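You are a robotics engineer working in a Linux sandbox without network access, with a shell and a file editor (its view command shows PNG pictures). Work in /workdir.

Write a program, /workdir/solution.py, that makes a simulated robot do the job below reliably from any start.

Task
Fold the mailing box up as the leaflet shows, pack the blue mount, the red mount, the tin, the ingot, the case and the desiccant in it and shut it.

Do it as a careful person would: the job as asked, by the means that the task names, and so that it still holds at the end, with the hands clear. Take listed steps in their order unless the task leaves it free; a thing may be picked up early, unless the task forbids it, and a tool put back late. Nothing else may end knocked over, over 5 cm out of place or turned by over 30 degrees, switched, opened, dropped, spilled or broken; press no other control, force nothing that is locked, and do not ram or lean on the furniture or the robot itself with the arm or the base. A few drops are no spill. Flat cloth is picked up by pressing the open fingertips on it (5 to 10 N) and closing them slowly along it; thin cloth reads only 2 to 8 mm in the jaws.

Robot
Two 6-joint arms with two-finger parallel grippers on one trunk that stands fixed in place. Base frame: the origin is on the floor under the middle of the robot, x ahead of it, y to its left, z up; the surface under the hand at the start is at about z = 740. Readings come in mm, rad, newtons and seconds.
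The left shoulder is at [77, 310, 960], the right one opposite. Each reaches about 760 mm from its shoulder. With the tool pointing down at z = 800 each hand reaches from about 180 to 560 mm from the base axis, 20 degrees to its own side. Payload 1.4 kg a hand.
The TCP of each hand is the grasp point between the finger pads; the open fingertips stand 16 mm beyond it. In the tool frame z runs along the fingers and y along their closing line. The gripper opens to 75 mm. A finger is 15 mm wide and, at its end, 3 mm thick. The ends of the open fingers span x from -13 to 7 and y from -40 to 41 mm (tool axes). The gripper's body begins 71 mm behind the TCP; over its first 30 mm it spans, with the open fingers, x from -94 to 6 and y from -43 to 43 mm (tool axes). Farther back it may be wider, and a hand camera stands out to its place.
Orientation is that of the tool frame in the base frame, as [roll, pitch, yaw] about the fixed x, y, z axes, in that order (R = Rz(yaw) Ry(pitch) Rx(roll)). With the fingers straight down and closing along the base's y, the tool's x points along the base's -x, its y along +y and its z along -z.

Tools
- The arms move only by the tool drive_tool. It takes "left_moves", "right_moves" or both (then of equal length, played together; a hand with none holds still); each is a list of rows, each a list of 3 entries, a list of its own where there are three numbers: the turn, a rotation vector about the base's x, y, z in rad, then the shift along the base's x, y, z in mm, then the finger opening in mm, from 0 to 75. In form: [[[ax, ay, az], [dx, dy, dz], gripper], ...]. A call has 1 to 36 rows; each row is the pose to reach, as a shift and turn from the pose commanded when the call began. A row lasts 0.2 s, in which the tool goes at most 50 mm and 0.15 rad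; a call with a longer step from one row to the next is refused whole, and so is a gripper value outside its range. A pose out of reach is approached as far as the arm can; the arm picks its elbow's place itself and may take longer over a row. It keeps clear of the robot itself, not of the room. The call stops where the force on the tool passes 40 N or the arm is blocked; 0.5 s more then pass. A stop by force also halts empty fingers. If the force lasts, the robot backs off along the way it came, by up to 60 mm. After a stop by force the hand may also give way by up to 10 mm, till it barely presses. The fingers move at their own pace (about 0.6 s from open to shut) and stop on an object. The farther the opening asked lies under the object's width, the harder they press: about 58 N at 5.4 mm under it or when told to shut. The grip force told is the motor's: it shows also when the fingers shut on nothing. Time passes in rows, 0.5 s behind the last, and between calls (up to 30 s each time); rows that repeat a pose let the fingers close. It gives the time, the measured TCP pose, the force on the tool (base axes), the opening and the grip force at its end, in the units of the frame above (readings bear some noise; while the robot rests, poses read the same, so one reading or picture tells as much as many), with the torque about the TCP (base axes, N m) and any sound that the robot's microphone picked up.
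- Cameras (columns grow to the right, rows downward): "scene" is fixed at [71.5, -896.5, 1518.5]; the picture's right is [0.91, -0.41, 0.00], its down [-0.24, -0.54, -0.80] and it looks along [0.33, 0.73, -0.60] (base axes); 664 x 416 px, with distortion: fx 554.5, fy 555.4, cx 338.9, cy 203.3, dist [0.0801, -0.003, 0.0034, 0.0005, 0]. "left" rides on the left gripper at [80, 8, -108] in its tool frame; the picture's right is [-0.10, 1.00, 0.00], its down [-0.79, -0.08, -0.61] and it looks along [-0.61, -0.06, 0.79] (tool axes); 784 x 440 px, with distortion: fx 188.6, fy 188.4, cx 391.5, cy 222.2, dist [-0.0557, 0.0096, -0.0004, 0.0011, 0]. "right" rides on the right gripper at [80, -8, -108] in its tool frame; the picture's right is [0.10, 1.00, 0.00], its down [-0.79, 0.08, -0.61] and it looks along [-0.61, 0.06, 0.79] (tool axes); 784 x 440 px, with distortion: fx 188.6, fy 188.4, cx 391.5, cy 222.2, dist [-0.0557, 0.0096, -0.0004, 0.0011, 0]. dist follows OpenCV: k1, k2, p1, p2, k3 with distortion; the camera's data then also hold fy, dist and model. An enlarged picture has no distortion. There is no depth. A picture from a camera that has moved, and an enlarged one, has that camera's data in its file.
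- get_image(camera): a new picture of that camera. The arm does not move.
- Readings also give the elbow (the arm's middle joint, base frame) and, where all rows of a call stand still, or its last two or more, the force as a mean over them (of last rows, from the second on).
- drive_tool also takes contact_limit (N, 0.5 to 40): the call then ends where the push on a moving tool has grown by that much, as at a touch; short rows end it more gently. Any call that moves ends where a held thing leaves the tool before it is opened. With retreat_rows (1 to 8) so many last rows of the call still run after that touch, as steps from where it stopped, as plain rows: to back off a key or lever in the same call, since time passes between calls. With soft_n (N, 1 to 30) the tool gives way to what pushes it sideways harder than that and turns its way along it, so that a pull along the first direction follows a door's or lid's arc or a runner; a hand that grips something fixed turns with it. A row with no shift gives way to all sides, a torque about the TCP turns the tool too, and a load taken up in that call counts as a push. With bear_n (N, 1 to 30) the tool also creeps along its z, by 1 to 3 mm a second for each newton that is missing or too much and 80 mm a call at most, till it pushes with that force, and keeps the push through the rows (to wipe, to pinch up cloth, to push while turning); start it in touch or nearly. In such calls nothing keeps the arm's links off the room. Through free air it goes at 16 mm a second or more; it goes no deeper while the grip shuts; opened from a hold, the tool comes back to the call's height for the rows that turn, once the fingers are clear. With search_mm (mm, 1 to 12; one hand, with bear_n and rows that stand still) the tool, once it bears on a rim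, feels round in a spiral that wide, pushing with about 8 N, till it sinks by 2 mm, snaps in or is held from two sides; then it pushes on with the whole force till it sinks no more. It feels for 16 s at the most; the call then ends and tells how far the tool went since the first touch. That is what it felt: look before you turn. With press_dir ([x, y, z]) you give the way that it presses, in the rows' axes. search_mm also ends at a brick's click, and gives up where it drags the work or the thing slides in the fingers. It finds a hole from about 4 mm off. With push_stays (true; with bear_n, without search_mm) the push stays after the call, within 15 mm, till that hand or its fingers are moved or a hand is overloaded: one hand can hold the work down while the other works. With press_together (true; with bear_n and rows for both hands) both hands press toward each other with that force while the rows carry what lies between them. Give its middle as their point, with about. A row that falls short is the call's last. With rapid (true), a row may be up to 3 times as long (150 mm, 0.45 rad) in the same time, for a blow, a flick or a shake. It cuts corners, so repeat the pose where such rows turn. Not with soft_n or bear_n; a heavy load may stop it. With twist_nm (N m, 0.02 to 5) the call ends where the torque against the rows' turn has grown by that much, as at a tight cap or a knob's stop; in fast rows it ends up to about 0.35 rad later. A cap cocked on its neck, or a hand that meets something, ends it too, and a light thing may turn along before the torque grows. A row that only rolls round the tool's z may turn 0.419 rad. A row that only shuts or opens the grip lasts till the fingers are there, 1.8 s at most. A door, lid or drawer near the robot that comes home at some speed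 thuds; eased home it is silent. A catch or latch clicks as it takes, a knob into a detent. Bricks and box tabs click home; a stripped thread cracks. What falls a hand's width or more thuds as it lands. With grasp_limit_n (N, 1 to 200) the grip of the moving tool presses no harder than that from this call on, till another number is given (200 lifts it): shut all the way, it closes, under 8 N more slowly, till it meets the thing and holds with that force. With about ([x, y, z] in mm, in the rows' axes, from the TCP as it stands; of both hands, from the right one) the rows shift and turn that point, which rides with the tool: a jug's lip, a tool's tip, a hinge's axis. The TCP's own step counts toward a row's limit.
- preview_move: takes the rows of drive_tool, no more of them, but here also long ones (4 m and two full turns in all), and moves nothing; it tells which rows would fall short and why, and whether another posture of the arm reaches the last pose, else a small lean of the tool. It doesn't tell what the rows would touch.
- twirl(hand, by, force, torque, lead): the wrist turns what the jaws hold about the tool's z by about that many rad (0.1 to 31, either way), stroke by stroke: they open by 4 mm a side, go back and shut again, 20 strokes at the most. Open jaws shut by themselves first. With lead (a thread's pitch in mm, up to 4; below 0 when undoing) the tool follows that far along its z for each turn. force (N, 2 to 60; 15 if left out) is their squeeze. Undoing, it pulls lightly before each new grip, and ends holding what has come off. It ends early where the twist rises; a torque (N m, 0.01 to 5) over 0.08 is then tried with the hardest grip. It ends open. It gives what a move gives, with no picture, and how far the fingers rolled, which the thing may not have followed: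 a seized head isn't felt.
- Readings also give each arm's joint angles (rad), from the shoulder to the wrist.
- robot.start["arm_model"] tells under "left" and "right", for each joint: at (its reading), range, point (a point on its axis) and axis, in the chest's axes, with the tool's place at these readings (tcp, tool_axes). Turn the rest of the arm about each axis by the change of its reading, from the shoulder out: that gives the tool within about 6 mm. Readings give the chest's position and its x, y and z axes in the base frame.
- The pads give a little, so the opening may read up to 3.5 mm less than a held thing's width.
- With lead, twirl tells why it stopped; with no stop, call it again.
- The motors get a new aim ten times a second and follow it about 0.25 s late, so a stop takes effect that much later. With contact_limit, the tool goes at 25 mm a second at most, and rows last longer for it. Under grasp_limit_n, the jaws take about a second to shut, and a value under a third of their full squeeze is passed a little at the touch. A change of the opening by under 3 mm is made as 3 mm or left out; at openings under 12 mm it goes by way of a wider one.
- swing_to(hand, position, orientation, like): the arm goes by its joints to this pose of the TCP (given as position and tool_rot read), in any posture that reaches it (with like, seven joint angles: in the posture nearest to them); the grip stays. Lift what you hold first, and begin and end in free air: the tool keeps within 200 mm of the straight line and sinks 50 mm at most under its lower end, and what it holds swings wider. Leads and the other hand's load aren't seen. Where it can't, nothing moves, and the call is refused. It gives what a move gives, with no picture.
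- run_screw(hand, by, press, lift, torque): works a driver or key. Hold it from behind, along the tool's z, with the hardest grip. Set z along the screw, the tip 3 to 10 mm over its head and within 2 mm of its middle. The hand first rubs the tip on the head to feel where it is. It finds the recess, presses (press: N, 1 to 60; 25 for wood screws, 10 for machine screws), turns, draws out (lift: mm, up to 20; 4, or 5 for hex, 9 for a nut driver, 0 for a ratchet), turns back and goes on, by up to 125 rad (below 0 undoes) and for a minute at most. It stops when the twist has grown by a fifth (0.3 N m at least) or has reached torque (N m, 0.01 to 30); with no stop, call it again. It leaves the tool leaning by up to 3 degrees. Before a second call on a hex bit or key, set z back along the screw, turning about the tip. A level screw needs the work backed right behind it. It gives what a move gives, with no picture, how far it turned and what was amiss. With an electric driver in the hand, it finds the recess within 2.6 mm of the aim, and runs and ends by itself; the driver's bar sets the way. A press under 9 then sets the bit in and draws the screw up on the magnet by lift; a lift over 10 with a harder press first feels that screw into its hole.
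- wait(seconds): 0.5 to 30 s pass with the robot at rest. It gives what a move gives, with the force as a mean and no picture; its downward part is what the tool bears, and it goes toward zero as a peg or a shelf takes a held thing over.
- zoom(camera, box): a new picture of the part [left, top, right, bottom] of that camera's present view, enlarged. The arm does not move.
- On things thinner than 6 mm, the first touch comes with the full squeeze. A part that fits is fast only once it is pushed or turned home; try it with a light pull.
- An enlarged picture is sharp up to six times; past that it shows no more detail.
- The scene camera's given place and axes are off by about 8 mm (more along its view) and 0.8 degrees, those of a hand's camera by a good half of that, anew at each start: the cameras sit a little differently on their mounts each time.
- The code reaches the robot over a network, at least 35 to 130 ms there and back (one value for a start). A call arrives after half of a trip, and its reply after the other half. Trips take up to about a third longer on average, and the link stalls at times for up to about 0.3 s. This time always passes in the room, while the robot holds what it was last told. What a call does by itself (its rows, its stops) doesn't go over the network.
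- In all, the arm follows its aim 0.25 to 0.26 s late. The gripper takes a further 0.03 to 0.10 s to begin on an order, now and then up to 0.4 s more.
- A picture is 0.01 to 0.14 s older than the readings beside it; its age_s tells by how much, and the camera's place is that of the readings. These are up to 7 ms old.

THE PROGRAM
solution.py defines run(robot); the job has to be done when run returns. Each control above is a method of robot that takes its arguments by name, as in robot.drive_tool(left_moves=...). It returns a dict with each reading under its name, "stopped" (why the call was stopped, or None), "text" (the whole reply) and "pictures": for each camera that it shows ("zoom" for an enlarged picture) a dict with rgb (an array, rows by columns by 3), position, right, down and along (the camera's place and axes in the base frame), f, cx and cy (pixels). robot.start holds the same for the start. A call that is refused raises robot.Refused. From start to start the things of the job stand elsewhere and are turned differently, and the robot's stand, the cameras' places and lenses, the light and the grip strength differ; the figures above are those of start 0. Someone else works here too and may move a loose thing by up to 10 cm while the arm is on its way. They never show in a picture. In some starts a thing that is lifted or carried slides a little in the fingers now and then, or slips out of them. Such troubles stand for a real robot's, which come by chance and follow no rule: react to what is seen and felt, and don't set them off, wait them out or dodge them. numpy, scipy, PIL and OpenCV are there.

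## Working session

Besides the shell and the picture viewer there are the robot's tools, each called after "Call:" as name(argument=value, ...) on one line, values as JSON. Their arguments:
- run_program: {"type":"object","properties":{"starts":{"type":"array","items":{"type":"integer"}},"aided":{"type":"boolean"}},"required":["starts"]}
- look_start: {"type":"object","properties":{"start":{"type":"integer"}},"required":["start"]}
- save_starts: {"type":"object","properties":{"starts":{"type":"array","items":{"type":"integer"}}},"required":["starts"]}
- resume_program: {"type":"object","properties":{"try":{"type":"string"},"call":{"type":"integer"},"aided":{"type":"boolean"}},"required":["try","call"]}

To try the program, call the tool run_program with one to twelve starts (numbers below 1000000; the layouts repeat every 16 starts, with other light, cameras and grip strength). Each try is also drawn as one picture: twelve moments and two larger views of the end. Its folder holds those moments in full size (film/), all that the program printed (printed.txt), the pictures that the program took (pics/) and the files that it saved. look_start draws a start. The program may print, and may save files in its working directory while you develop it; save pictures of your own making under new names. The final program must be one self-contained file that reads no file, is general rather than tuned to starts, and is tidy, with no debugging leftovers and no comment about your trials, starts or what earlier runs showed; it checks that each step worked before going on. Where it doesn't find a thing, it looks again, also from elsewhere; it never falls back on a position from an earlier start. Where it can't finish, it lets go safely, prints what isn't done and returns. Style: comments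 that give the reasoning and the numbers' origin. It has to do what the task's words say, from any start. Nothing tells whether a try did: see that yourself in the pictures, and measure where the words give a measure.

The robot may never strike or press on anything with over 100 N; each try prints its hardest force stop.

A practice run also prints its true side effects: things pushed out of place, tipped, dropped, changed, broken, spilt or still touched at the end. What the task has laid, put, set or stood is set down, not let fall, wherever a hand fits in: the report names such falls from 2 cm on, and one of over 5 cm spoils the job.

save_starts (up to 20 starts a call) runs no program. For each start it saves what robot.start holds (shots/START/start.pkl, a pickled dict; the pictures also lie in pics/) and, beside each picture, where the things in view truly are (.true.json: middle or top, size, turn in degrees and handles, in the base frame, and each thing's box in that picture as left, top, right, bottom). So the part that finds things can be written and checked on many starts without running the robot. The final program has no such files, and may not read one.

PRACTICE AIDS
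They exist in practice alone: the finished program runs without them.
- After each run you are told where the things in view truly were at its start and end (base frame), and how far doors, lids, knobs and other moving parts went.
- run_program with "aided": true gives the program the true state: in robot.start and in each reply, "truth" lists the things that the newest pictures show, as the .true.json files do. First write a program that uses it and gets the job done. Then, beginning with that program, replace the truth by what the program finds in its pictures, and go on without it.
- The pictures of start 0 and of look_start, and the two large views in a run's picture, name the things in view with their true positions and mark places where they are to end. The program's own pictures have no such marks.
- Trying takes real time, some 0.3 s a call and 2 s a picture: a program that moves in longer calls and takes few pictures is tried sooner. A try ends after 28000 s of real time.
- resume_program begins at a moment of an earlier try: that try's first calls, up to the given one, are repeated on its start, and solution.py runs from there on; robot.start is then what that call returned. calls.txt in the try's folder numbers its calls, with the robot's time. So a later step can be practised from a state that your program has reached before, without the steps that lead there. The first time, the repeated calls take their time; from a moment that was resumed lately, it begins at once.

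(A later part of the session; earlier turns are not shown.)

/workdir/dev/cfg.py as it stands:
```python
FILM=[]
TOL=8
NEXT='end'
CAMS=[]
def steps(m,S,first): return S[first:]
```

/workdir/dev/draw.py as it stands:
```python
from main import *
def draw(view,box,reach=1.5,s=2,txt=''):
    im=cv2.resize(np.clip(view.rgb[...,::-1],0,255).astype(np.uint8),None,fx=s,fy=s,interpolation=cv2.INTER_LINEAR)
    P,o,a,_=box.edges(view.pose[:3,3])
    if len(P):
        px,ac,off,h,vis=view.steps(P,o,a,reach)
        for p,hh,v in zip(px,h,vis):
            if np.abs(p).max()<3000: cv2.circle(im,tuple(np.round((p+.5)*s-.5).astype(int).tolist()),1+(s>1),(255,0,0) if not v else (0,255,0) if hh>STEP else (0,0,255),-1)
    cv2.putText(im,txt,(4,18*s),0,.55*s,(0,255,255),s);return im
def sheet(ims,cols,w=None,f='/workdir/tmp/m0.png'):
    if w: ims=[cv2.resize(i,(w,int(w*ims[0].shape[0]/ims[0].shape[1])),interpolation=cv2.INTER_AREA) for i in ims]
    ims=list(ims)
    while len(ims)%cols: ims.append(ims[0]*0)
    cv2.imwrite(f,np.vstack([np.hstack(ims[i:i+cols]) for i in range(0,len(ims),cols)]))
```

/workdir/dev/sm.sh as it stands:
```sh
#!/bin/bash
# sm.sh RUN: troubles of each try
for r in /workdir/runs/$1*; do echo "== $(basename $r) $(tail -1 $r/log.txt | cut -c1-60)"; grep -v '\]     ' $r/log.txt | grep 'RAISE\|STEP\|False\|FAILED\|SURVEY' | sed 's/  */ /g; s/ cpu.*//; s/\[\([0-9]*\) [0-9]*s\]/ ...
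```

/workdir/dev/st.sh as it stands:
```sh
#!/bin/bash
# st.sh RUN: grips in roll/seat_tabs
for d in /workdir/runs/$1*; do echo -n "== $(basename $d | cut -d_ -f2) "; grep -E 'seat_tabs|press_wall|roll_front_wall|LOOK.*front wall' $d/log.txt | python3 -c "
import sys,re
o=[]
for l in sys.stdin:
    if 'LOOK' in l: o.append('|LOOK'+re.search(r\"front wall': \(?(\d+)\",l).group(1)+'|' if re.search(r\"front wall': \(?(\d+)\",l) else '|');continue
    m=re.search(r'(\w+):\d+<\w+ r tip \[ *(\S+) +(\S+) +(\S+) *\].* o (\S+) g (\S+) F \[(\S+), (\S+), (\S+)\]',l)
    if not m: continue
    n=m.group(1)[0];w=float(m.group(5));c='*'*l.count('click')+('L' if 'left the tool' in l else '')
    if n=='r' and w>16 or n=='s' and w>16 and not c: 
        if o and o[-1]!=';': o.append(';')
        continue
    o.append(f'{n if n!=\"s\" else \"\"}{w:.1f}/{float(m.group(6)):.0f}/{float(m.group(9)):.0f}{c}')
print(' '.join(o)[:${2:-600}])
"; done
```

```bash
cd /workdir && for d in runs/107_*; do echo "$d: $(tail -1 $d/printed.txt | cut -c1-100)"; done; bash dev/sm.sh 107 150 14; echo ----; bash dev/st.sh 107 170
```

```text
runs/107_start220: 
runs/107_start221: 
runs/107_start222: 
runs/107_start223: 
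runs/107_start224: 
runs/107_start225: 
runs/107_start226: 
runs/107_start227: 
runs/107_start228: 
runs/107_start229: 
runs/107_start230: 
runs/107_start231: 
== 107_start220 [879 1533s] DONE
0 gauge|78 clear_way|97 S|112 far_side|206 near_side|371 front_ears|411 crease_front_wall|435 front_wall|479 back_ears|519 back_wall|542 wings|643 flap|664 pack|828 shut|
== 107_start221 [822 1467s] DONE
0 gauge|78 clear_way|97 S|126 far_side|216 near_side|305 front_ears|345 crease_front_wall|369 front_wall|407 back_ears|447 back_wall|470 wings|570 flap|591 pack|771 shut|
== 107_start222 [879 1534s] DONE
0 gauge|78 clear_way|97 S|112 far_side|172 RAISE row 7 (left hand): the arm was blocked (hand on something outside) play:318 move:360 fork:1547 g:59|221 near_side|310 front_ears|351 crease_front_wall|375 front_wall|419 back_ears|459 back_wall|482 wings|582 flap|603 pack|
== 107_start223 [926 1600s] DONE
0 gauge|78 clear_way|97 S|149 S|149 SPY False|149 TRANSFER ingot False|167 S|168 RAISE a pose is out of the right arm's reach travel:935 view:917 spy:1271 g:59|187 S|202 far_side|307 near_side|408 front_ears|448 crease_front_wall|472 front_wall|
== 107_start224 [871 1520s] DONE
0 gauge|78 clear_way|97 S|148 S|161 far_side|266 near_side|371 front_ears|411 crease_front_wall|435 front_wall|472 back_ears|512 back_wall|535 wings|635 flap|656 pack|
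== 107_start225 [787 1392s] DONE
0 gauge|78 clear_way|97 S|112 far_side|180 near_side|257 front_ears|297 crease_front_wall|321 front_wall|358 back_ears|398 back_wall|421 wings|535 flap|556 pack|736 shut|
== 107_start226 [857 1488s] DONE
0 gauge|78 clear_way|97 S|140 far_side|163 RAISE row 6 (left hand): the arm was blocked (hand on something outside) play:318 move:360 fork:1547 g:59|243 near_side|265 RAISE row 7 (left hand): FORCE at 40 N  play:318 move:360 fork:1547 g:59|316 front_ears|357 crease_front_wall|381 front_wall|441 back_ears|481 back_wall|504 wings|604 flap|
== 107_start227 [838 1457s] DONE
0 gauge|78 clear_way|97 S|98 far_side|188 near_side|278 front_ears|318 crease_front_wall|342 front_wall|379 back_ears|419 back_wall|442 wings|543 flap|564 pack|728 TRANSFER desiccant False|
== 107_start228 [946 1665s] DONE
0 gauge|78 clear_way|115 S|158 far_side|268 near_side|351 RAISE stopped (left hand): FORCE at 40 N  wait:298 fork:1548 g:59 stand_up:1595|398 front_ears|439 crease_front_wall|463 front_wall|514 back_ears|554 back_wall|577 wings|677 flap|698 pack|
== 107_start229 [885 1543s] DONE
0 gauge|78 clear_way|97 S|105 RAISE row 3 (right hand): the held thing left the tool play:318 move:360 convey:1294 transfer:1354|106 RAISE row 1 (right hand): the held thing left the tool play:318 grip:372 transfer:1358 g:59|108 TRANSFER red mount False|127 S|184 far_side|269 near_side|307 RAISE row 7 (left hand): FORCE at 40 N  play:318 move:360 fork:1547 g:59|383 front_ears|424 crease_front_wall|448 front_wall|485 back_ears|
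== 107_start230 [881 1564s] DONE
0 gauge|78 clear_way|97 S|154 far_side|234 near_side|239 RAISE row 1 (left hand): FORCE at 40 N  play:318 grip:372 fork:1543 g:59|362 front_ears|403 crease_front_wall|427 front_wall|466 back_ears|506 back_wall|529 wings|629 flap|650 pack|
== 107_start231 [940 1665s] DONE
0 gauge|78 clear_way|97 S|98 far_side|115 LOOK False|169 RAISE stopped (left hand): FORCE at 40 N  wait:298 fork:1548 g:59 stand_up:1595|203 near_side|293 front_ears|334 crease_front_wall|358 front_wall|395 back_ears|455 back_wall|478 wings|578 flap|
----
== start220 |LOOK29| r4.1/0/2 r4.1/0/3 f45.5/0/-1 f45.1/0/4 f45.5/0/4 f45.5/0/5 f45.5/0/5 f45.9/1/6 f45.9/1/5 f42.9/1/6 f37.0/2/4 c8.5/50/5 c26.3/0/1 ; 8.9/38/0 8.9/37/9 8.9/37/13 8.
== start221 |LOOK28| r3.8/0/2 r3.8/0/4 f45.8/0/0 f45.6/0/2 f45.8/0/4 f45.8/0/6 f46.0/0/5 f46.0/0/4 f43.2/1/5 f43.2/0/7 f36.6/2/4 c8.8/19/4 c25.9/0/0 ; 9.4/8/-1 9.4/8/7 9.4/8/10** 9.4
== start222 |LOOK28| r3.2/0/-1 r3.2/0/3 f45.4/0/-0 f45.4/0/2 f45.4/0/5 f45.7/0/5 f45.7/0/5 f45.7/0/5 f42.8/1/5 f42.8/1/5 f37.1/1/4 c8.6/30/5 c25.6/0/0 ; 9.0/19/0 9.0/19/9 9.0/19/12 9
== start223 |LOOK28| r3.7/0/-1 r3.7/0/2 f46.1/0/-0 f45.9/0/1 f46.0/0/4 f46.1/0/6 f46.2/0/6 f46.3/1/4 f43.4/1/6 f43.5/1/8 f36.9/1/4 c8.5/39/4 c25.5/0/-0 ; 9.2/10/0 9.2/10/7 9.3/10/12*
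== start224 |LOOK28| r4.8/0/2 r4.8/0/2 f45.6/0/-1 f45.6/0/1 f45.6/0/3 f45.6/0/5 f45.8/0/5 f45.8/0/4 f43.0/1/4 f43.0/1/7 f37.2/2/4 c8.8/19/5 c25.8/0/0 ; 9.4/10/-1 9.4/9/7** 9.4/9/-0 ;
== start225 |LOOK29| r4.1/0/1 r4.1/0/3 f45.5/0/0 f45.1/0/3 f45.1/0/4 f45.5/0/5 f45.5/0/7 f45.9/1/6 f45.9/1/5 f42.9/1/7 f37.4/1/4 c9.2/9/4 c26.3/0/0 ; 9.6/6/0 9.6/7/8** 9.6/6/0 ; |LOO
== start226 |LOOK30| r3.0/0/4 r3.0/0/3 f46.2/0/-1 f46.2/0/2 f46.2/0/4 f46.2/0/6 f46.4/0/7 f46.4/0/9 f43.5/0/9 f43.7/1/4 f37.3/2/4 c8.6/38/4 c25.7/0/1 ; 9.5/10/0 9.5/10/9 9.5/11/12 10
== start227 |LOOK28| r4.2/0/1 r4.2/0/3 f45.8/0/-1 f45.5/0/1 f45.5/0/4 f45.8/0/5 f46.0/0/5 f46.0/0/5 f43.1/1/5 f43.1/0/4 f37.2/1/4 c9.0/10/4 c26.2/0/-0 ; 9.7/7/-0 9.5/7/8** 9.5/7/1 ; 
== start228 |LOOK30| r3.3/0/2 r3.3/0/2 f45.5/0/-1 f45.3/0/1 f45.3/0/4 f45.5/0/5 f45.5/0/5 f45.8/0/6 f45.8/1/6 f42.9/1/6 f37.4/1/3 c9.9/13/5 c26.0/0/0 ; 8.6/50/-0 8.6/50/8 8.6/50/12 8
== start229 |LOOK29| r3.1/0/3 r3.1/0/2 f45.8/0/-0 f45.5/0/2 f45.8/0/6 f45.8/0/4 f46.0/0/5 f46.0/0/5 f43.2/0/6 f43.2/1/6 f37.4/1/4 c9.1/7/4 c26.0/0/1 ; 9.6/7/-0 9.6/6/8** 9.6/6/-1 ; |
== start230 |LOOK30| r3.3/0/0 r3.3/0/4 f45.4/0/0 f45.3/0/1 f45.3/0/4 f45.5/0/4 f45.6/0/5 f45.7/1/6 f45.6/0/5 f42.7/1/6 f37.0/1/4 c9.9/14/5 c25.9/0/0 ; 9.4/9/0 9.4/9/8 9.5/9/13 9.4/6/
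== start231 |LOOK23| r3.2/0/1 r3.2/0/3 f45.9/0/-2 f45.7/0/2 f45.7/0/2 f46.1/0/6 f46.1/0/5 f46.2/0/5 f43.2/0/4 f43.4/1/8 f36.7/1/5 c9.2/8/4 c26.2/0/0 ; 9.5/7/1 9.5/8/8** 9.5/7/-1 ; |L
```

```bash
cd /workdir && cat src/g_fold.py
```

```text
# ---------------------------------------------------------------- ways to handle card

def spring_back(top):
    """The angle that a crease of this card keeps once it has been held at `top` for 5 s.

    The line is fitted to measured angles: a crease has to go to nearly 150 degrees to stay square.
    """
    return (top - 13) / 1.5


def pinch(name, along, out, slant, flip):
    """The tool on the flat blank with a panel between its fingers, which come from its free edge.

    `along` and `out` place the fingertips from the hinge's middle. `slant` turns the tool in the
    panel's plane, and `flip` (1 or -1) tells to which side the camera stands.
    """
    panel = PANELS[name]
    way = -(cos(slant) * panel.out + sin(slant) * panel.along)
    return put(pointing(way, flip * np.cross(Z, way)), panel.hinge + along * panel.along + out * panel.out)


def repeat(job, what, hinges, done, act, tries=4):
    """Acts and looks till a step is done. `what` says what is amiss if it never is."""
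    for _ in range(tries):
        if done():
            return
        try:
            act()
        except Failed:
            job.let_go()
            job.look(*hinges, wide=True)
        else:
            job.look(*hinges)
    if not done():
        raise Failed(what)


def drag(job, way):
    """Shifts the flat blank under a lightly pressed fingertip. It can't be turned like that."""
    rig, arm, start = job.rig, job.left, job.box.pose
    middle, goal = apply(start, (0, 0, CARD)), shift(*way) @ start
    leans = [put(upright(180, lean, 180), middle) for lean in (0, 10, 20, 30)]  # leant, it reaches farther
    press = inv(start) @ next((pose for pose in leans if arm.solve(shift(0, 0, 60) @ pose)[1] < 1), leans[-1])
    job.approach(arm, shift(0, 0, 15) @ press, 0)
    rig.move(arm, [press, press], push=[None, -6 * Z], mm=6)
    pull = 2.5 * unit(way @ start[:3, :3])  # against the friction of card on wood
    rig.move(arm, inv(start) @ goal @ press, push=pull - 6 * Z, mm=12)
    rig.move(arm, shift(0, 0, 30) @ rig.where(arm), mm=15)
    job.settle(goal)


def bring(job, goal, mm, degrees):
    """Sees to it that the box is near a pose; it is carried there by a side that is up."""
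    def there():
        far, angle = gap(job.box.pose, goal)
        return far < mm and np.degrees(angle) < degrees

    def act():
        if job.box.angles['near side'] > 60:
            held = grab(job, 'near side', -10, 24, 0, 1)
        elif gap(job.box.pose, goal)[0] > mm:
            return drag(job, goal[:3, 3] - job.box.pose[:3, 3])
        else:
            held = grab(job, 'far side', 10, 24, -20, -1)
        carry(job, held, goal)
        release(job, job.left, held)

    repeat(job, 'the box could not be brought to its place', [], there, act, 5)


def carry(job, held, goal):
    """Moves the box over the table by the panel that the left hand holds at the pose `held`."""
    job.rig.move(job.left, [held, inv(job.box.pose) @ goal @ held], mm=15, rad=0.06)
    job.settle(goal)


def clamp(job, arm, poses, opening=0):
    """Shuts the fingers on a panel. Card reads about 1.4 mm, nothing reads 0."""
    job.rig.move(arm, poses, opening, rest=3)
    if arm.width < 0.5:
        raise Failed('no card is in the fingers')


def release(job, arm, pose):
    """Opens the fingers and draws them off the panel, of which they cover 45 mm at most."""
    job.rig.move(arm, pose, 25, rest=1)
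    job.rig.move(arm, pose @ shift(0, 0, -50))


def fork(job, name, flip):
    """Bends up a panel that lies too flat to be pinched.

    The outer finger slides over the table against the panel's edge. The inner one comes down on
    the card inside the crease, and its friction bears the squeeze. The hand then leans about
    the inner finger, and the outer one takes the edge up with it. That gains some 14 degrees.
    """
    rig, arm, panel = job.rig, job.left, PANELS[name]
    angle = max(job.box.angles[name], 0)
    job.forks += 1
    # The first lean, some 4 degrees outward, keeps the outer finger on the table, under the
    # inner one by the card's thickness and the pad's give. A raised edge needs no such care.
    first, along = ((-4.2, 10), (-3.5, 0), (-5, 18))[job.forks % 3]
    first, top = (first, 22) if angle < 7 else (-1, 27)
    edge = panel.hinge + along * panel.along + panel.length * cos(angle) * panel.out - CARD / 2 * Z
    outer, inner = finger(-flip * 37.5), finger(flip * 37.5)

    def tool(lean, place, point):
        return put((folded(name, {name: 90 + lean}) @ pinch(name, 0, 0, 0, flip))[:3, :3], place, point)

    job.approach(arm, tool(-8, edge + 7 * panel.out + (15 + panel.length * sin(angle)) * Z, outer), 75)
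    way = [tool(-8, edge + out * panel.out, outer) for out in (7, 7, -6)]
    rig.move(arm, way, push=[None, -3 * Z, -3 * Z - panel.out], point=outer, mm=8)
    pivot = rig.tip(arm, outer) * (1, 1, 0) - 75 * panel.out + CARD * Z
    force = -21 * Z - 7 * panel.out  # enough for the pad's friction to bear the squeeze of 13 N
    rig.move(arm, [tool(first - 1, pivot, inner), tool(first, pivot, inner)], push=[force / 5, force],
             point=inner, mm=10, rad=0.04)
    rig.grip(arm, panel.length * cos(angle) - 6, 0, grasp_limit_n=13)
    width = arm.width
    inner = finger(flip * width / 2)
    pivot += (75 - width) / 2 * panel.out
    rig.move(arm, tool(top, pivot, inner), push=-18 * Z - 2.5 * panel.out, point=inner, rad=0.08)
    rig.wait(3)
    job.box.angles[name] = angle + 14
    inner = finger(flip * arm.width / 2)
    pivot = rig.tip(arm, inner) * (1, 1, 0) + CARD * Z
    rig.move(arm, tool(top, pivot + 4 * Z, inner), [arm.width + 6], point=inner, mm=25, grasp_limit_n=200)
    rig.move(arm, [tool(top / 2, pivot + height * Z, inner) for height in (15, 60)], 75)


def scoop(job, name, along, slant, flip):
    """Pinches a half raised panel from above: the closing outer finger stands it upright.

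    Gives how far from the hinge the fingertips hold it.
    """
    rig, arm, panel = job.rig, job.left, PANELS[name]
    angle, low = job.box.angles[name], 7.5 * sin(abs(slant))  # a slanted fingertip stands on its corner
    reach, rise = panel.length * cos(angle), panel.length * sin(angle) - CARD / 2
    tool = folded(name, {name: 90}) @ pinch(name, along, 0, slant, flip)

    def at(out, height):
        return shift(*(out * panel.out + (height + low - CARD / 2) * Z)) @ tool

    job.approach(arm, at(reach / 2, rise + 20), reach + 16)
    rig.move(arm, at(reach / 2, CARD), push=-2 * Z, mm=12)
    # The hand rises as it shuts, so that the panel's edge stays at one height on the finger.
    widths = [share * reach for share in (1, 0.75, 0.5, 0.3)]
    edges = [panel.length * unit(np.array([width, rise])) for width in widths]
    way = [at(out - width / 2, height - rise + 0.5) for (out, height), width in zip(edges, widths)]
    clamp(job, arm, way + [at(8, edges[-1][1] - rise + 3.5)] * 2, widths + [0, 0])
    return rig.tip(arm)[2] - CARD / 2


def grab(job, name, along, out, slant, flip):
    """Pinches a panel that stands more or less upright; gives the tool's pose."""
    held = folded(name, {name: min(90, job.box.angles[name] + 4)}) @ pinch(name, along, out, slant, flip)
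    job.approach(job.left, held @ shift(0, 0, -55), 30)
    job.rig.move(job.left, held, mm=20)
    clamp(job, job.left, held)
    return held


def stand_up(job, side, along, slant, flip, lean_at, end_at):
    """One move toward raising a side, as its present angle allows.

    It is leant far inward at the box pose `lean_at`, since it springs back by 60 degrees.
    """
    rig, arm, name = job.rig, job.left, side + ' side'
    if job.box.angles[name] < 29:  # a finger that closes on a flatter edge only shoves the blank
        fork(job, name, flip)
        return
    if job.box.angles[name] < 58:  # a steeper panel goes between the open fingers as it stands
        out = scoop(job, name, along, slant, flip)
    else:
        out = PANELS[name].length - 26
        grab(job, name, along, out, slant, flip)

    def at(angle):
        return folded(name, {name: angle}) @ pinch(name, along, out, slant, flip)

    top = 149  # springs back to square
    carry(job, at(90), lean_at)
    rig.move(arm, [at(a) for a in np.linspace(90, top, 5)], push=-2 * Z, rad=0.08)
    rig.wait(6)
    rest = spring_back(top)
    # The ears slide off the walls' edges meanwhile, and stay bent outward a little.
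    job.box.angles.update({name: rest, side + ' front ear': -9, side + ' back ear': -9})
    rig.move(arm, [at(a) for a in np.linspace(top, rest + 6, 5)[1:]], push=-Z, rad=0.1)
    carry(job, at(rest + 6), end_at)
    release(job, arm, at(rest + 6))


def hold(job, arm, place, R, force):
    """Holds the box down with the shut fingers of one hand."""
    pose = put(R, (*place, CARD))
    job.approach(arm, shift(0, 0, 15) @ pose, 0)
    job.rig.move(arm, [pose, pose], push=[-2 * Z, -force * Z], mm=8)


def unhold(job, arm):
    job.rig.move(arm, shift(0, 0, 30) @ job.rig.where(arm), mm=20)


def bend(job, name, grip, first, top, angles=None):
    """Pinches a panel that stands free and turns it about its crease to `top`.

    Where the wrist can't lie along the panel, the fingers come at the angle `first`, and turn the
    panel that far as they shut. `angles` are those that other hinges are to have meanwhile.
    """
    rig, arm, now = job.rig, job.left, job.box.angles[name]

    def at(angle):
        return folded(name, {**job.box.angles, **(angles or {}), name: angle}) @ pinch(name, *grip)

    first = max(now, first)
    over = shift(*0.7 * (apply(at(now), TIP) - apply(at(first), TIP))) @ at(first)
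    job.approach(arm, over @ shift(0, 0, -50), 40)
    rig.move(arm, over, mm=20)
    clamp(job, arm, at(first))
    rig.move(arm, [at(a) for a in np.linspace(first, top, 9)[1:]], rad=0.12)
    rig.wait(5)
    job.box.angles[name] = rest = spring_back(top)
    rig.move(arm, [at(a) for a in np.linspace(top, max(rest, first), 4)[1:]], rad=0.13)
    release(job, arm, at(max(rest, first)))


def turn_ear(job, side, end):
    """Turns an ear inward from above. The wrist's roll does not reach a straight front ear."""
    sign = 1 if side == 'far' else -1
    flip, first = (1, 20) if end == 'front' else (-1, 0)
    stand = {side + ' side': min(86, job.box.angles[side + ' side'] + 4)}
    bend(job, f'{side} {end} ear', (5 * sign, 42, 90 * sign, flip), first, 147, stand)


def tip_tray(job, wall, held, top):
    """Creases the front or back wall, which stays on the table, by tipping the tray over it."""
    def at(angle):
        return inv(folded(wall, {wall: angle})) @ held

    job.rig.move(job.left, [at(a) for a in np.linspace(0, top, 7)], push=-2 * Z, rad=0.08)
    job.rig.wait(4)
    job.rig.move(job.left, [at(a) for a in np.linspace(top, 0, 6)[1:]], rad=0.1)
```

```bash
cd /workdir && cat src/a_core.py
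```

```text
"""Folds a mailing box from its flat blank, packs six things in it and shuts it.

The order is the leaflet's: sides, front ears, front wall (rolled over the ears till its tabs
click), back ears, back wall, the lid's wings, its flap, and, once the things are in, the lid.

- The arms' readings are some degrees off. The flat blank is a target of known shape, so both arms
  are first gauged against it, which brings the fingertips to within about 2 mm.
- The box is modelled as hinged panels and fitted to the hand cameras' pictures after each action.
  An action is repeated till the pictures show its hinges at the angles that they should have.
- Card springs back, so a crease is bent far past its angle and held there for some seconds.
- The joints are soft and there is no force sensor, so a push is made by commanding beyond the pose.
"""
import contextlib
import itertools

import cv2
import numpy as np
from scipy.spatial.transform import Rotation

# Units: mm, N and degrees; only joint angles and rotation vectors are in rad. Poses are 4 x 4.
X, Y, Z = np.eye(3)
TABLE = 740.0  # the height of its top
TIP = np.array([-1.0, 0.0, 16.0])  # middle of the fingertips, in the tool frame


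class Failed(Exception):
    """A step did not do what it should."""


# ---------------------------------------------------------------- geometry

def sin(degrees):
    return np.sin(np.radians(degrees))


def cos(degrees):
    return np.cos(np.radians(degrees))


def unit(v):
    return v / np.linalg.norm(v, axis=-1, keepdims=True)


def spin(vector):
    """The matrix of a rotation vector."""
    return cv2.Rodrigues(np.asarray(vector, float))[0]


def spin_of(R):
    return Rotation.from_matrix(R).as_rotvec()


def turn(axis, degrees):
    return spin(np.radians(degrees) * np.asarray(axis, float))


def rigid(R=None, p=(0, 0, 0)):
    M = np.eye(4)
    if R is not None:
        M[:3, :3] = R
    M[:3, 3] = p
    return M


def shift(x, y, z):
    return rigid(None, (x, y, z))


def about(point, R):
    return rigid(R, point - R @ point)


def inv(M):
    return rigid(M[:3, :3].T, -M[:3, :3].T @ M[:3, 3])


def apply(M, points):
    return np.asarray(points, float) @ M[:3, :3].T + M[:3, 3]


def nudge(six):
    """A small pose change from three turns (degrees) and three shifts."""
    return rigid(spin(np.radians(six[:3])), six[3:6])


def nudge_of(M):
    return np.r_[np.degrees(spin_of(M[:3, :3])), M[:3, 3]]


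def on_table(x, y, yaw=0.0):
    return rigid(turn(Z, yaw), (x, y, TABLE))


def heading(v):
    return np.degrees(np.arctan2(v[1], v[0]))


def wrap(degrees, period=360):
    return (degrees + period / 2) % period - period / 2


def pointing(along, x_axis):
    """The tool's orientation from the direction of its fingers and of its x axis."""
    return np.column_stack([x_axis, np.cross(along, x_axis), along])


def upright(camera_side, lean=0.0, lean_side=0.0):
    """Fingers down and the camera toward one heading, then the wrist leant toward another."""
    down = pointing(-Z, np.array([cos(camera_side), sin(camera_side), 0]))
    return turn([-sin(lean_side), cos(lean_side), 0], lean) @ down


def put(R, place, point=TIP):
    """The tool pose that has this orientation and brings a point of the tool to a place."""
    return rigid(R, np.asarray(place, float) - R @ point)


def finger(offset):
    """The tip of the finger that stands this far along the closing line."""
    return TIP + offset * Y


def between(A, B, t, point=TIP):
    R = spin(t * spin_of(B[:3, :3] @ A[:3, :3].T)) @ A[:3, :3]
    return put(R, (1 - t) * apply(A, point) + t * apply(B, point), point)


def gap(A, B):
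    """How far two poses lie apart, in mm and in rad."""
    return np.linalg.norm(B[:3, 3] - A[:3, 3]), np.linalg.norm(spin_of(B[:3, :3] @ A[:3, :3].T))


# ---------------------------------------------------------------- the arms

JOINTS = [0, 1, 3, 4, 5, 6]  # the third of the seven listed joints does not move
# Joint stiffness in N m/rad, from how far the tool trails its command under a known force.
STIFFNESS = np.array([80.0, 80.0, 80.0, 10.0, 10.0, 10.0])
# Mean and spread of `Arm.errors` on this make of arm, measured with the hand cameras. They only
# steady the fit in `fit_arm`.
USUAL_ERRORS = np.r_[np.zeros(6), 0.04, 0.07, 0.45, 0.75, 0, -1.2, np.zeros(10)]
ERROR_SPREAD = np.r_[0.7, 1, 1, 2, 2, 2, 0.05, 0.08, 0.15, 0.25, 0.3, 0.5, 0.1, 14, 6, 5, [0.4] * 3, [5] * 3]
ELBOW = 0.55  # at 0.25 rad the arm is straight; near that it wobbles and reads false forces
PLAY = np.radians(0.12)  # the first joint's backlash: it trails its reading by this much


def camera_pose(picture):
    axes = np.array([picture['right'], picture['down'], picture['along']]).T
    return rigid(Rotation.from_matrix(axes).as_matrix(), picture['position'])


class Arm:
    """One arm: its kinematics, its errors and the command that it was last given.

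    The readings lie some degrees off the truth. `errors` holds what explains that: the offsets
    of the six joints, the sag of four of them per N m, and small shifts of the arm's base and
    of its camera. All poses that go in or out are true ones.
    """

    def __init__(self, name, start):
        model = start['arm_model'][name]
        chest = rigid(None, (0, 0, round(start['chest position'][2])))
        self.name = name
        self.zero = np.array(model['at'])[JOINTS]
        self.low, self.high = np.array(model['range'])[JOINTS].T
        self.low[2] = ELBOW
        self.points = apply(chest, model['point'])[JOINTS]
        self.axes = unit(np.array(model['axis'])[JOINTS])
        self.tool = chest @ rigid(Rotation.from_matrix(np.array(model['tool_axes']).T).as_matrix(),
                                  model['tcp'])
        self.errors = USUAL_ERRORS.copy()
        self.joints = self.zero
        self.opening = start[name + '_opening']  # the opening last asked for
        self.read(start)
        self.mount = inv(self.reading) @ camera_pose(start['pictures'][name])
        self.bias = np.zeros(6)  # how far the joints' commands lie beyond their aim
        self.give_in()
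        self.unsure = False  # whether the command is known only roughly

    def read(self, reply):
        R = Rotation.from_euler('xyz', reply[self.name + '_tool_rot']).as_matrix()
        self.reading = rigid(R, reply[self.name + '_position'])
        joints = np.array(reply[self.name + '_joint angles'])[JOINTS]
        joints[0] = np.clip(self.joints[0], joints[0] - PLAY, joints[0] + PLAY)
        self.joints = joints
        self.width, self.squeeze = reply[self.name + '_opening'], reply[self.name + '_grip_force']

    def give_in(self):
        """After a move that fell short, the aim lies about where the tool is."""
        self.command = self.chain(self.joints + self.bias)[0] if self.bias.any() else self.reading
        self.aim, self.unsure = self.joints, True

    def chain(self, q):
        """The tool pose that these joint angles give, with each joint's point and axis."""
        M, points, axes = np.eye(4), [], []
        for point, axis, angle in zip(self.points, self.axes, q - self.zero):
            points.append(apply(M, point))
            axes.append(M[:3, :3] @ axis)
            M = M @ about(point, spin(axis * angle))
        return M @ self.tool, np.array(points), np.array(axes)

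    def bend(self, q, errors):
        """What the true joint angles have over their readings."""
        M, points, axes = self.chain(q)
        # Rough masses in kg of upper arm, forearm, wrist and hand, and the joints that bear each.
        loads = ((1.5, points[1:3].mean(0), 2), (1.0, points[2:4].mean(0), 3),
                 (0.4, points[4], 4), (0.9, apply(M, (-44, 0, -100)), 6))
        torque = np.zeros(6)
        for mass, place, n in loads:
            torque[:n] -= 9.81e-3 * mass * (np.cross(axes[:n], place - points[:n]))[:, 2]
        return np.radians(errors[:6] + np.r_[0, errors[6:10], 0] * torque)

    def pose(self, q=None, errors=None):
        """The true pose of the tool at these readings, by default the present ones."""
        q = self.joints if q is None else q
        errors = self.errors if errors is None else errors
        base = rigid(None, self.points[1])
        return base @ nudge(errors[10:16]) @ inv(base) @ self.chain(q + self.bend(q, errors))[0]

    def eye(self, q=None, errors=None):
        """The true pose of the hand's camera."""
        errors = self.errors if errors is None else errors
        return self.pose(q, errors) @ self.mount @ nudge(errors[16:])

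    def solve(self, goal, q=None):
        """The readings that bring the tool to a true pose, and by how many mm they miss it.

        At a joint's end the fingertips' place goes before the tool's direction: a turn of 1 rad
        counts as 100 mm.
        """
        if q is None:  # elbow up, facing the goal
            facing = heading(goal[:3, 3] - self.points[0])
            roll = wrap(facing + 180 - heading(goal[:3, 0]))
            q = np.radians([facing * self.axes[0, 2], 45, 75, 60, 90, roll * self.axes[0, 2]])
        low, high = self.low + 0.015, self.high - 0.015
        q = np.clip(q, low, high)
        base = rigid(None, self.points[1])
        goal = base @ inv(nudge(self.errors[10:16])) @ inv(base) @ goal
        bend, step = self.bend(q, self.errors), np.zeros(6)
        for _ in range(40):  # damped Newton steps of 0.4 rad at most
            q = np.clip(q + step * 0.4 / max(np.abs(step).max(), 0.4), low, high)
            if np.abs(step).max() > 0.02:
                bend = self.bend(q, self.errors)
            M, points, axes = self.chain(q + bend)
            tip = apply(M, TIP)
            miss = np.r_[apply(goal, TIP) - tip, 100 * spin_of(goal[:3, :3] @ M[:3, :3].T)]
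            J = np.vstack([np.cross(axes, tip - points).T, 100 * axes.T])
            while True:  # joints that would pass their end are left out
                step = np.linalg.solve(J.T @ J + 20 * np.eye(6), J.T @ miss)
                stuck = ((q <= low) & (step < 0)) | ((q >= high) & (step > 0))
                if not stuck.any():
                    break
                J[:, stuck] = 0
            if np.abs(step).max() < 2e-4:
                break
        return q, np.linalg.norm(miss)

    def spring(self, q, force, point):
        """How far the joints' commands have to lie beyond q to push with this force."""
        M, points, axes = self.chain(q)
        return np.cross(axes, apply(M, point) - points) @ force / 1000 / STIFFNESS

    def lag(self):
        """How far the tool is from its aim; in free air, friction makes that 12 mm at most."""
        return gap(self.chain(self.aim)[0], self.chain(self.joints)[0])[0]

    def margin(self, q):
        """How many degrees the nearest joint has left to its end."""
        return np.degrees(min((q - self.low).min(), (self.high - q).min()))


def lines_with(words, reply):
    return ''.join(line for line in reply['text'].splitlines() if words in line)


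class Rig:
    """The robot, moved by true poses. Those of `move` are given in the frame `self.frame`."""

    def __init__(self, robot):
        self.robot = robot
        self.left, self.right = Arm('left', robot.start), Arm('right', robot.start)
        self.frame = np.eye(4)
        self.heard = ''  # what the microphone has picked up

    def call(self, name, **arguments):
        try:
            reply = getattr(self.robot, name)(**arguments)
        except self.robot.Refused as refusal:
            raise Failed(f'{name} was refused: {refusal}') from None
        if 'left_position' in reply:
            self.left.read(reply)
            self.right.read(reply)
        self.heard += lines_with('heard', reply)
        return reply

    def wait(self, seconds):
        stopped = self.call('wait', seconds=seconds)['stopped']
        if stopped:
            self.abandon(self.left if 'left hand' in stopped else self.right, stopped, pushing=False)

    def abandon(self, arm, trouble, pushing):
        """Takes note that the robot has dropped its command, and gives up the move."""
        arm.bias = arm.bias * pushing
        arm.give_in()
        self.left.unsure = self.right.unsure = True
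        raise Failed(trouble)

    def play(self, arm, rows, **options):
        """Drives through rows of (joint aim, joint bias, opening)."""
        for first in range(0, len(rows), 36):  # the most that one call takes
            moves, start = [], arm.command
            for arm.aim, arm.bias, arm.opening in rows[first:first + 36]:
                arm.command = arm.chain(np.clip(arm.aim + arm.bias, arm.low + 0.01, arm.high - 0.01))[0]
                moves.append([spin_of(arm.command[:3, :3] @ start[:3, :3].T).tolist(),
                              (arm.command[:3, 3] - start[:3, 3]).tolist(),
                              float(np.clip(arm.opening, 0, 75))])
            reply = self.call('drive_tool', **{arm.name + '_moves': moves}, **options)
            if reply['stopped'] or arm.lag() > 50:  # four times what friction explains
                self.abandon(arm, reply['stopped'] or f'the {arm.name} hand went astray', pushing=False)
            if lines_with('hand out of reach', reply):
                self.abandon(arm, f'the {arm.name} hand fell short', pushing=True)

    @staticmethod
    def rows(arm, knots, mm, rad):
        """Cuts the way between knots of (aim, bias, opening) into rows of at most mm and rad."""
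        rows = []
        for a, b in zip(knots, knots[1:]):
            far, angle = gap(arm.chain(a[0] + a[1])[0], arm.chain(b[0] + b[1])[0])
            n = int(max(far / mm, angle / rad)) + 1
            rows += [[u + (v - u) * (i + 1) / n for u, v in zip(a, b)] for i in range(n)]
        return rows

    def move(self, arm, poses, opening=None, push=None, point=TIP, mm=35, rad=0.12, rest=0,
             slack=20, **options):
        """Leads the fingertips along straight lines through one pose or several.

        The joints are soft, so a force is made by commanding beyond the pose: `push` is that
        force at `point`. It and `opening` are one for all poses or a list with one for each.
        `mm` and `rad` set the length of a row and so the speed, `rest` adds rows at the end, and
        `slack` is by how many mm the way may lie out of reach.
        """
        poses = poses if isinstance(poses, list) else [poses]
        pushes = push if isinstance(push, list) else [push] * len(poses)
        openings = opening if isinstance(opening, list) else [opening] * len(poses)
        at_once = opening is not None and not isinstance(opening, list)
        knots = [(arm.aim, arm.bias, opening if at_once else arm.opening)]
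        here = arm.pose(arm.aim)
        for pose, force, width in zip(poses, pushes, openings):
            goal, (q, bias, was) = self.frame @ pose, knots[-1]
            far, angle = gap(here, goal)
            n = int(max(far / mm, angle / rad)) + 1
            force = np.zeros(3) if force is None else self.frame[:3, :3] @ np.array(force, float)
            for t in np.arange(1, n + 1) / n:
                q, miss = arm.solve(between(here, goal, t, point), q)
                if miss > slack:
                    raise Failed(f'a pose is out of the {arm.name} arm\'s reach')
                knots.append((q, (1 - t) * bias + t * arm.spring(q, force, point),
                              was if width is None else was + t * (width - was)))
            here = goal
        rows = self.rows(arm, knots, min(1.2 * mm, 46), min(1.2 * rad, 0.14))  # under 50 mm and 0.15 rad
        self.play(arm, rows + rows[-1:] * rest, **options)

    def steer(self, arm, pose, times=1):
        """Brings the tool to a pose against an unknown load: what it lacks is added to the command."""
        for _ in range(times):
            q = arm.solve(self.frame @ pose, arm.aim)[0]
            bias = arm.bias + arm.aim - arm.joints
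            self.play(arm, self.rows(arm, [(arm.aim, arm.bias, arm.opening), (q, bias, arm.opening)],
                                     6, 0.05))

    def grip(self, arm, opening, rest=2, **options):
        """Moves the fingers alone; a push that is on stays on."""
        self.play(arm, [(arm.aim, arm.bias, opening)] * (1 + rest), **options)

    def swing(self, arm, goal, opening=None):
        """Goes through free air to a pose of the base frame, by the joints, so that none wraps."""
        q, miss = arm.solve(goal)
        if miss > 60:
            raise Failed(f'a pose is out of the {arm.name} arm\'s reach')
        opening = arm.opening if opening is None else opening
        start, knots = arm.aim, [(arm.aim, arm.bias, opening)]
        floor = min(apply(arm.pose(start), TIP)[2], apply(goal, TIP)[2])
        n = int(np.abs(q - start).max() / 0.1) + 1
        for t in np.arange(1, n + 1) / n:
            way = start + t * (q - start)
            pose = arm.pose(way)
            dip = floor - apply(pose, TIP)[2]
            if dip > 2:  # the arc must not sink under its ends
                way = arm.solve(shift(0, 0, dip) @ pose, way)[0]
            knots.append((way, np.zeros(6), opening))
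        self.play(arm, self.rows(arm, knots, 44, 0.135))
        arm.unsure = arm.unsure or arm.lag() > 18

    def recover(self, arm):
        """Rows count from the last command, which is not known after a stop: this sets it anew."""
        arm.bias = np.zeros(6)
        arm.give_in()
        with contextlib.suppress(Failed):
            reply = self.call('swing_to', hand=arm.name, position=arm.command[:3, 3].tolist(),
                              orientation=Rotation.from_matrix(arm.command[:3, :3]).as_euler('xyz').tolist(),
                              like=np.insert(arm.aim, 2, 0).tolist())
            arm.unsure = bool(reply['stopped'])

    def where(self, arm):
        """The true pose of the tool in `self.frame`."""
        return inv(self.frame) @ arm.pose()

    def tip(self, arm, point=TIP):
        return apply(self.where(arm), point)
```

```bash
cd /workdir && cat dev/exp.py; ls runs/107_start229
```

```text
"""dev harness: logs, checkpoints, truth comparison"""
import sys,os,glob,pickle,time,traceback,inspect
import main
from main import *
from draw import draw
np.set_printoptions(precision=1,suppress=True,linewidth=200)
import cfg
LOG=open('log.txt','w');FULL=open('full.txt','w');N=[0];T={};NOW={};TM=[0]
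def say(*a): print(f'[{N[0]} {TM[0]:.0f}s]',*a,file=LOG,flush=True)
main.say=say
def who():
    f=sys._getframe(2);o=[]
    while f and len(o)<2:
        if f.f_code.co_filename.endswith(('main.py','cfg.py')) and f.f_code.co_name not in('call','play','move','swing','grip','steer','view','wait','travel','approach','rise','clamp','<listcomp>'): o.append(f.f_code.co_name+(f':{f.f_lineno}' if not o else ''))
        f=f.f_back
    return '<'.join(o)
TRUE={n:'mailing box '+n.replace('near','left').replace('far','right').replace('wing','lid wing').replace('flap','lid flap') for n in HINGES}
_call=Rig.call
def call(s,name,**k):
    try: r=_call(s,name,**k)
    except Failed: N[0]+=1;raise
    print(N[0]+1,name,np.round(s.left.command[:3,3],1),np.round(s.right.command[:3,3],1),np.degrees(s.left.aim+s.left.bias),r['text'] if name!='get_image' else '',file=FULL,flush=True);N[0]+=1;TM[0]=r.get('t',TM[0])
    if 'truth' in r and r.get('pictures'):
        for t in r['truth']: T[t['name']]=t;NOW[t['name']]=t
    if name=='drive_tool':
        a=s.left if 'left_moves' in k else s.right
        ex=[l for l in r['text'].split('\n') if not l.startswith(('t:','left_','right_','chest','left joints','right joints'))]
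        say('   ',who(),a.name[0],'tip',s.tip(a),'lag',s.tip(a)-apply(inv(s.frame)@a.pose(a.aim),TIP),'o',a.width,'g',r[a.name+'_grip_force'],'F',r[a.name+'_contact_force'],'m',round(a.margin(a.joints)),r['stopped'] or '',*[e[:200] for e in ex])
        if cfg.FILM and any(w in who() for w in cfg.FILM): film(s)
    return r
Rig.call=call
SC={}
main.film=lambda s: film(s)
def film(s,p=(0,0,20),w=110):
    if not SC: return
    v=SC['v'];c=v.project(apply(s.frame,p)[None])[0][0];c=np.clip(c,[w,w*.62],[663-w,415-w*.62])
    r=s.robot.zoom(camera='scene',box=[int(x) for x in(c[0]-w,c[1]-w*.62,c[0]+w,c[1]+w*.62)]);N[0]+=1
    t={t['name']:t for t in r.get('truth',[])}
    for c in getattr(cfg,'CAMS',[]):
        t.update({t['name']:t for t in s.robot.get_image(camera=c).get('truth',[])});N[0]+=1
    b=t.get('mailing box',{})
    say('      film',{''.join(w[0] for w in n.split()):t[m]['now'] for n,m in TRUE.items() if m in t and abs(t[m]['now'])>1},b.get('centre'),b.get('yaw'))
_track=main.track
def track(views,box,hinges):
    d=pickle.dumps(([(v.picture,v.pose) for v in views],box.pose,dict(box.angles),hinges,dict(NOW)))
    t0=time.process_time();p0=box.place;ok=_track(views,box,hinges);b=NOW.get('mailing box')
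    err={n:(round(box.angles[n]),NOW[m]['now']) for n,m in TRUE.items() if m in NOW and (n in hinges or abs(box.angles[n]-NOW[m]['now'])>3)}
    e=box.place-[*b['centre'][:2],b['yaw']] if b else np.zeros(3)
    say('LOOK',who(),ok,box.place,'moved',box.place-p0,'err',e,'ev',np.array(evidence(views,box)),err or {n:round(box.angles[n]) for n in hinges},f'{time.process_time()-t0:.1f}s')
    os.makedirs('looks',exist_ok=True);open(f'looks/{N[0]:04d}.pkl','wb').write(d);NOW.clear()
    return ok
main.track=track
_vi=View.__init__
def vi(s,p,pose): _vi(s,p,pose);s.picture=p
View.__init__=vi
def wrapf(name,after):
    f=getattr(main,name)
    def g(*a,**k):
        r=f(*a,**k);after(r,*a,**k);return r
    setattr(main,name,g)
wrapf('fit_arm',lambda r,arm,box,s,d,n,f=None: f is not None and say('FIT',arm.name,r,arm.errors,box.place))
wrapf('measure_room',lambda r,job,v: say('ROOM',job.far,job.leaflet_end,job.offset))
def itemerr(job): return [(i.name[:4],i.pose[:2,3]-T[i.name]['centre'][:2] if i.name in T else i.pose[:2,3],*([] if i.round or i.name not in T else [round(wrap(heading(i.pose[:3,0])-T[i.name]['yaw'],180))])) for i in job.items if i.pose is not None]
wrapf('survey',lambda r,job: say('SURVEY',*itemerr(job)))
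wrapf('spy',lambda r,job,item,t: say('SPY',r,[e for e in itemerr(job) if e[0]==item.name[:4]]))
wrapf('transfer',lambda r,job,item,g: say('TRANSFER',item.name,r,item.pose[:3,3]))
_m=Item.match
def match(s,views,x,y,floor=0.):
    r=_m(s,views,x,y,floor)
    if floor: say('PLACED',s.name,r[0][:2,3]-(x,y),round(r[1],2))
    return r
Item.match=match
_lg=Job.let_go
def lg(s): say('LETGO');film(s.rig);_lg(s)
Job.let_go=lg
wrapf('fork',lambda r,job,n,*a: say('FORK',n,round(job.box.angles[n])))
def fi(s,*a):
    Exception.__init__(s,*a);f=sys._getframe(1);o=[]
    while f and len(o)<5: o.append(f'{f.f_code.co_name}:{f.f_lineno}');f=f.f_back
    say('RAISE',str(a[0]).replace('stopped in ','')[:190],*o[1:])
Failed.__init__=fi
Arm.unsure=False
def key(r): return f"{r['t']:.1f}_{r['left_position'][0]:.0f}_{r['right_position'][1]:.0f}"
def run(robot):
    first=0
    if robot.start['t']==0:
        job=Job(robot);p=robot.start['pictures']['scene'];SC['v']=View(p,camera_pose(p));SC['v'].picture=None
    else:
        c=[pickle.load(open(f,'rb')) for f in (glob.glob('/workdir/runs/'+cfg.CK+'*') if getattr(cfg,'CK',None) else [f for f in glob.glob('/workdir/runs/*/ck_*.pkl') if abs(float(f.split('_')[-1][:-4])-robot.start['t'])<cfg.TOL])]
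        d=min(c,key=lambda d:np.abs(d[0].left.reading[:3,3]-robot.start['left_position']).sum()+np.abs(d[0].right.reading[:3,3]-robot.start['right_position']).sum()+abs(d[5]-robot.start['t']))
        job,name,N[0],sc,t,TM[0]=d;SC.update(sc);T.update(t);job.rig.robot=robot;first=[s.__name__ for s in STEPS].index(name) if name!='end' else len(STEPS)
        for it,new in zip(job.items,make_items()): it.slot=new.slot;it.drawn=False;job.misses=[]
        if getattr(cfg,'CK',None) and abs(TM[0]-robot.start['t'])>8:
            r=job.rig.call('wait',seconds=.5)
            for a in (job.left,job.right): a.bias=np.zeros(6);a.opening=a.width;a.give_in()
    steps=cfg.steps(main,STEPS,first)
    try:
        for i,step in enumerate(steps+[None]):
            name=step.__name__ if step else (STEPS[STEPS.index(steps[-1])+1].__name__ if steps[-1] in STEPS[:-1] else cfg.NEXT)
            job.rig.robot=None;pickle.dump((job,name,N[0],SC,T,TM[0]),open(f'ck_{name}_{N[0]}_{TM[0]:.1f}.pkl','wb'));job.rig.robot=robot
            say('STEP',name,f'cpu {time.process_time():.0f}')
            if step: do(job,step)
        say('DONE')
    except Exception as e:
        say('FAILED',repr(e),*traceback.format_tb(e.__traceback__)[-4:] if not isinstance(e,Failed) else [f.name+':'+str(f.lineno) for f in traceback.extract_tb(e.__traceback__)]);film(job.rig)
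calls.txt
ck_clear_way_78_111.1.pkl
ck_crease_front_wall_424_700.9.pkl
ck_end_885_1543.0.pkl
ck_fold_back_ears_485_807.7.pkl
ck_fold_back_wall_525_895.2.pkl
ck_fold_far_side_184_268.4.pkl
ck_fold_flap_648_1130.0.pkl
ck_fold_front_ears_383_612.2.pkl
ck_fold_front_wall_448_739.6.pkl
ck_fold_near_side_269_420.1.pkl
ck_fold_wings_548_935.2.pkl
ck_gauge_0_0.0.pkl
ck_pack_669_1172.4.pkl
ck_shut_834_1446.1.pkl
film
film.png
full.txt
log.txt
looks
pics
printed.txt
solution.py
```

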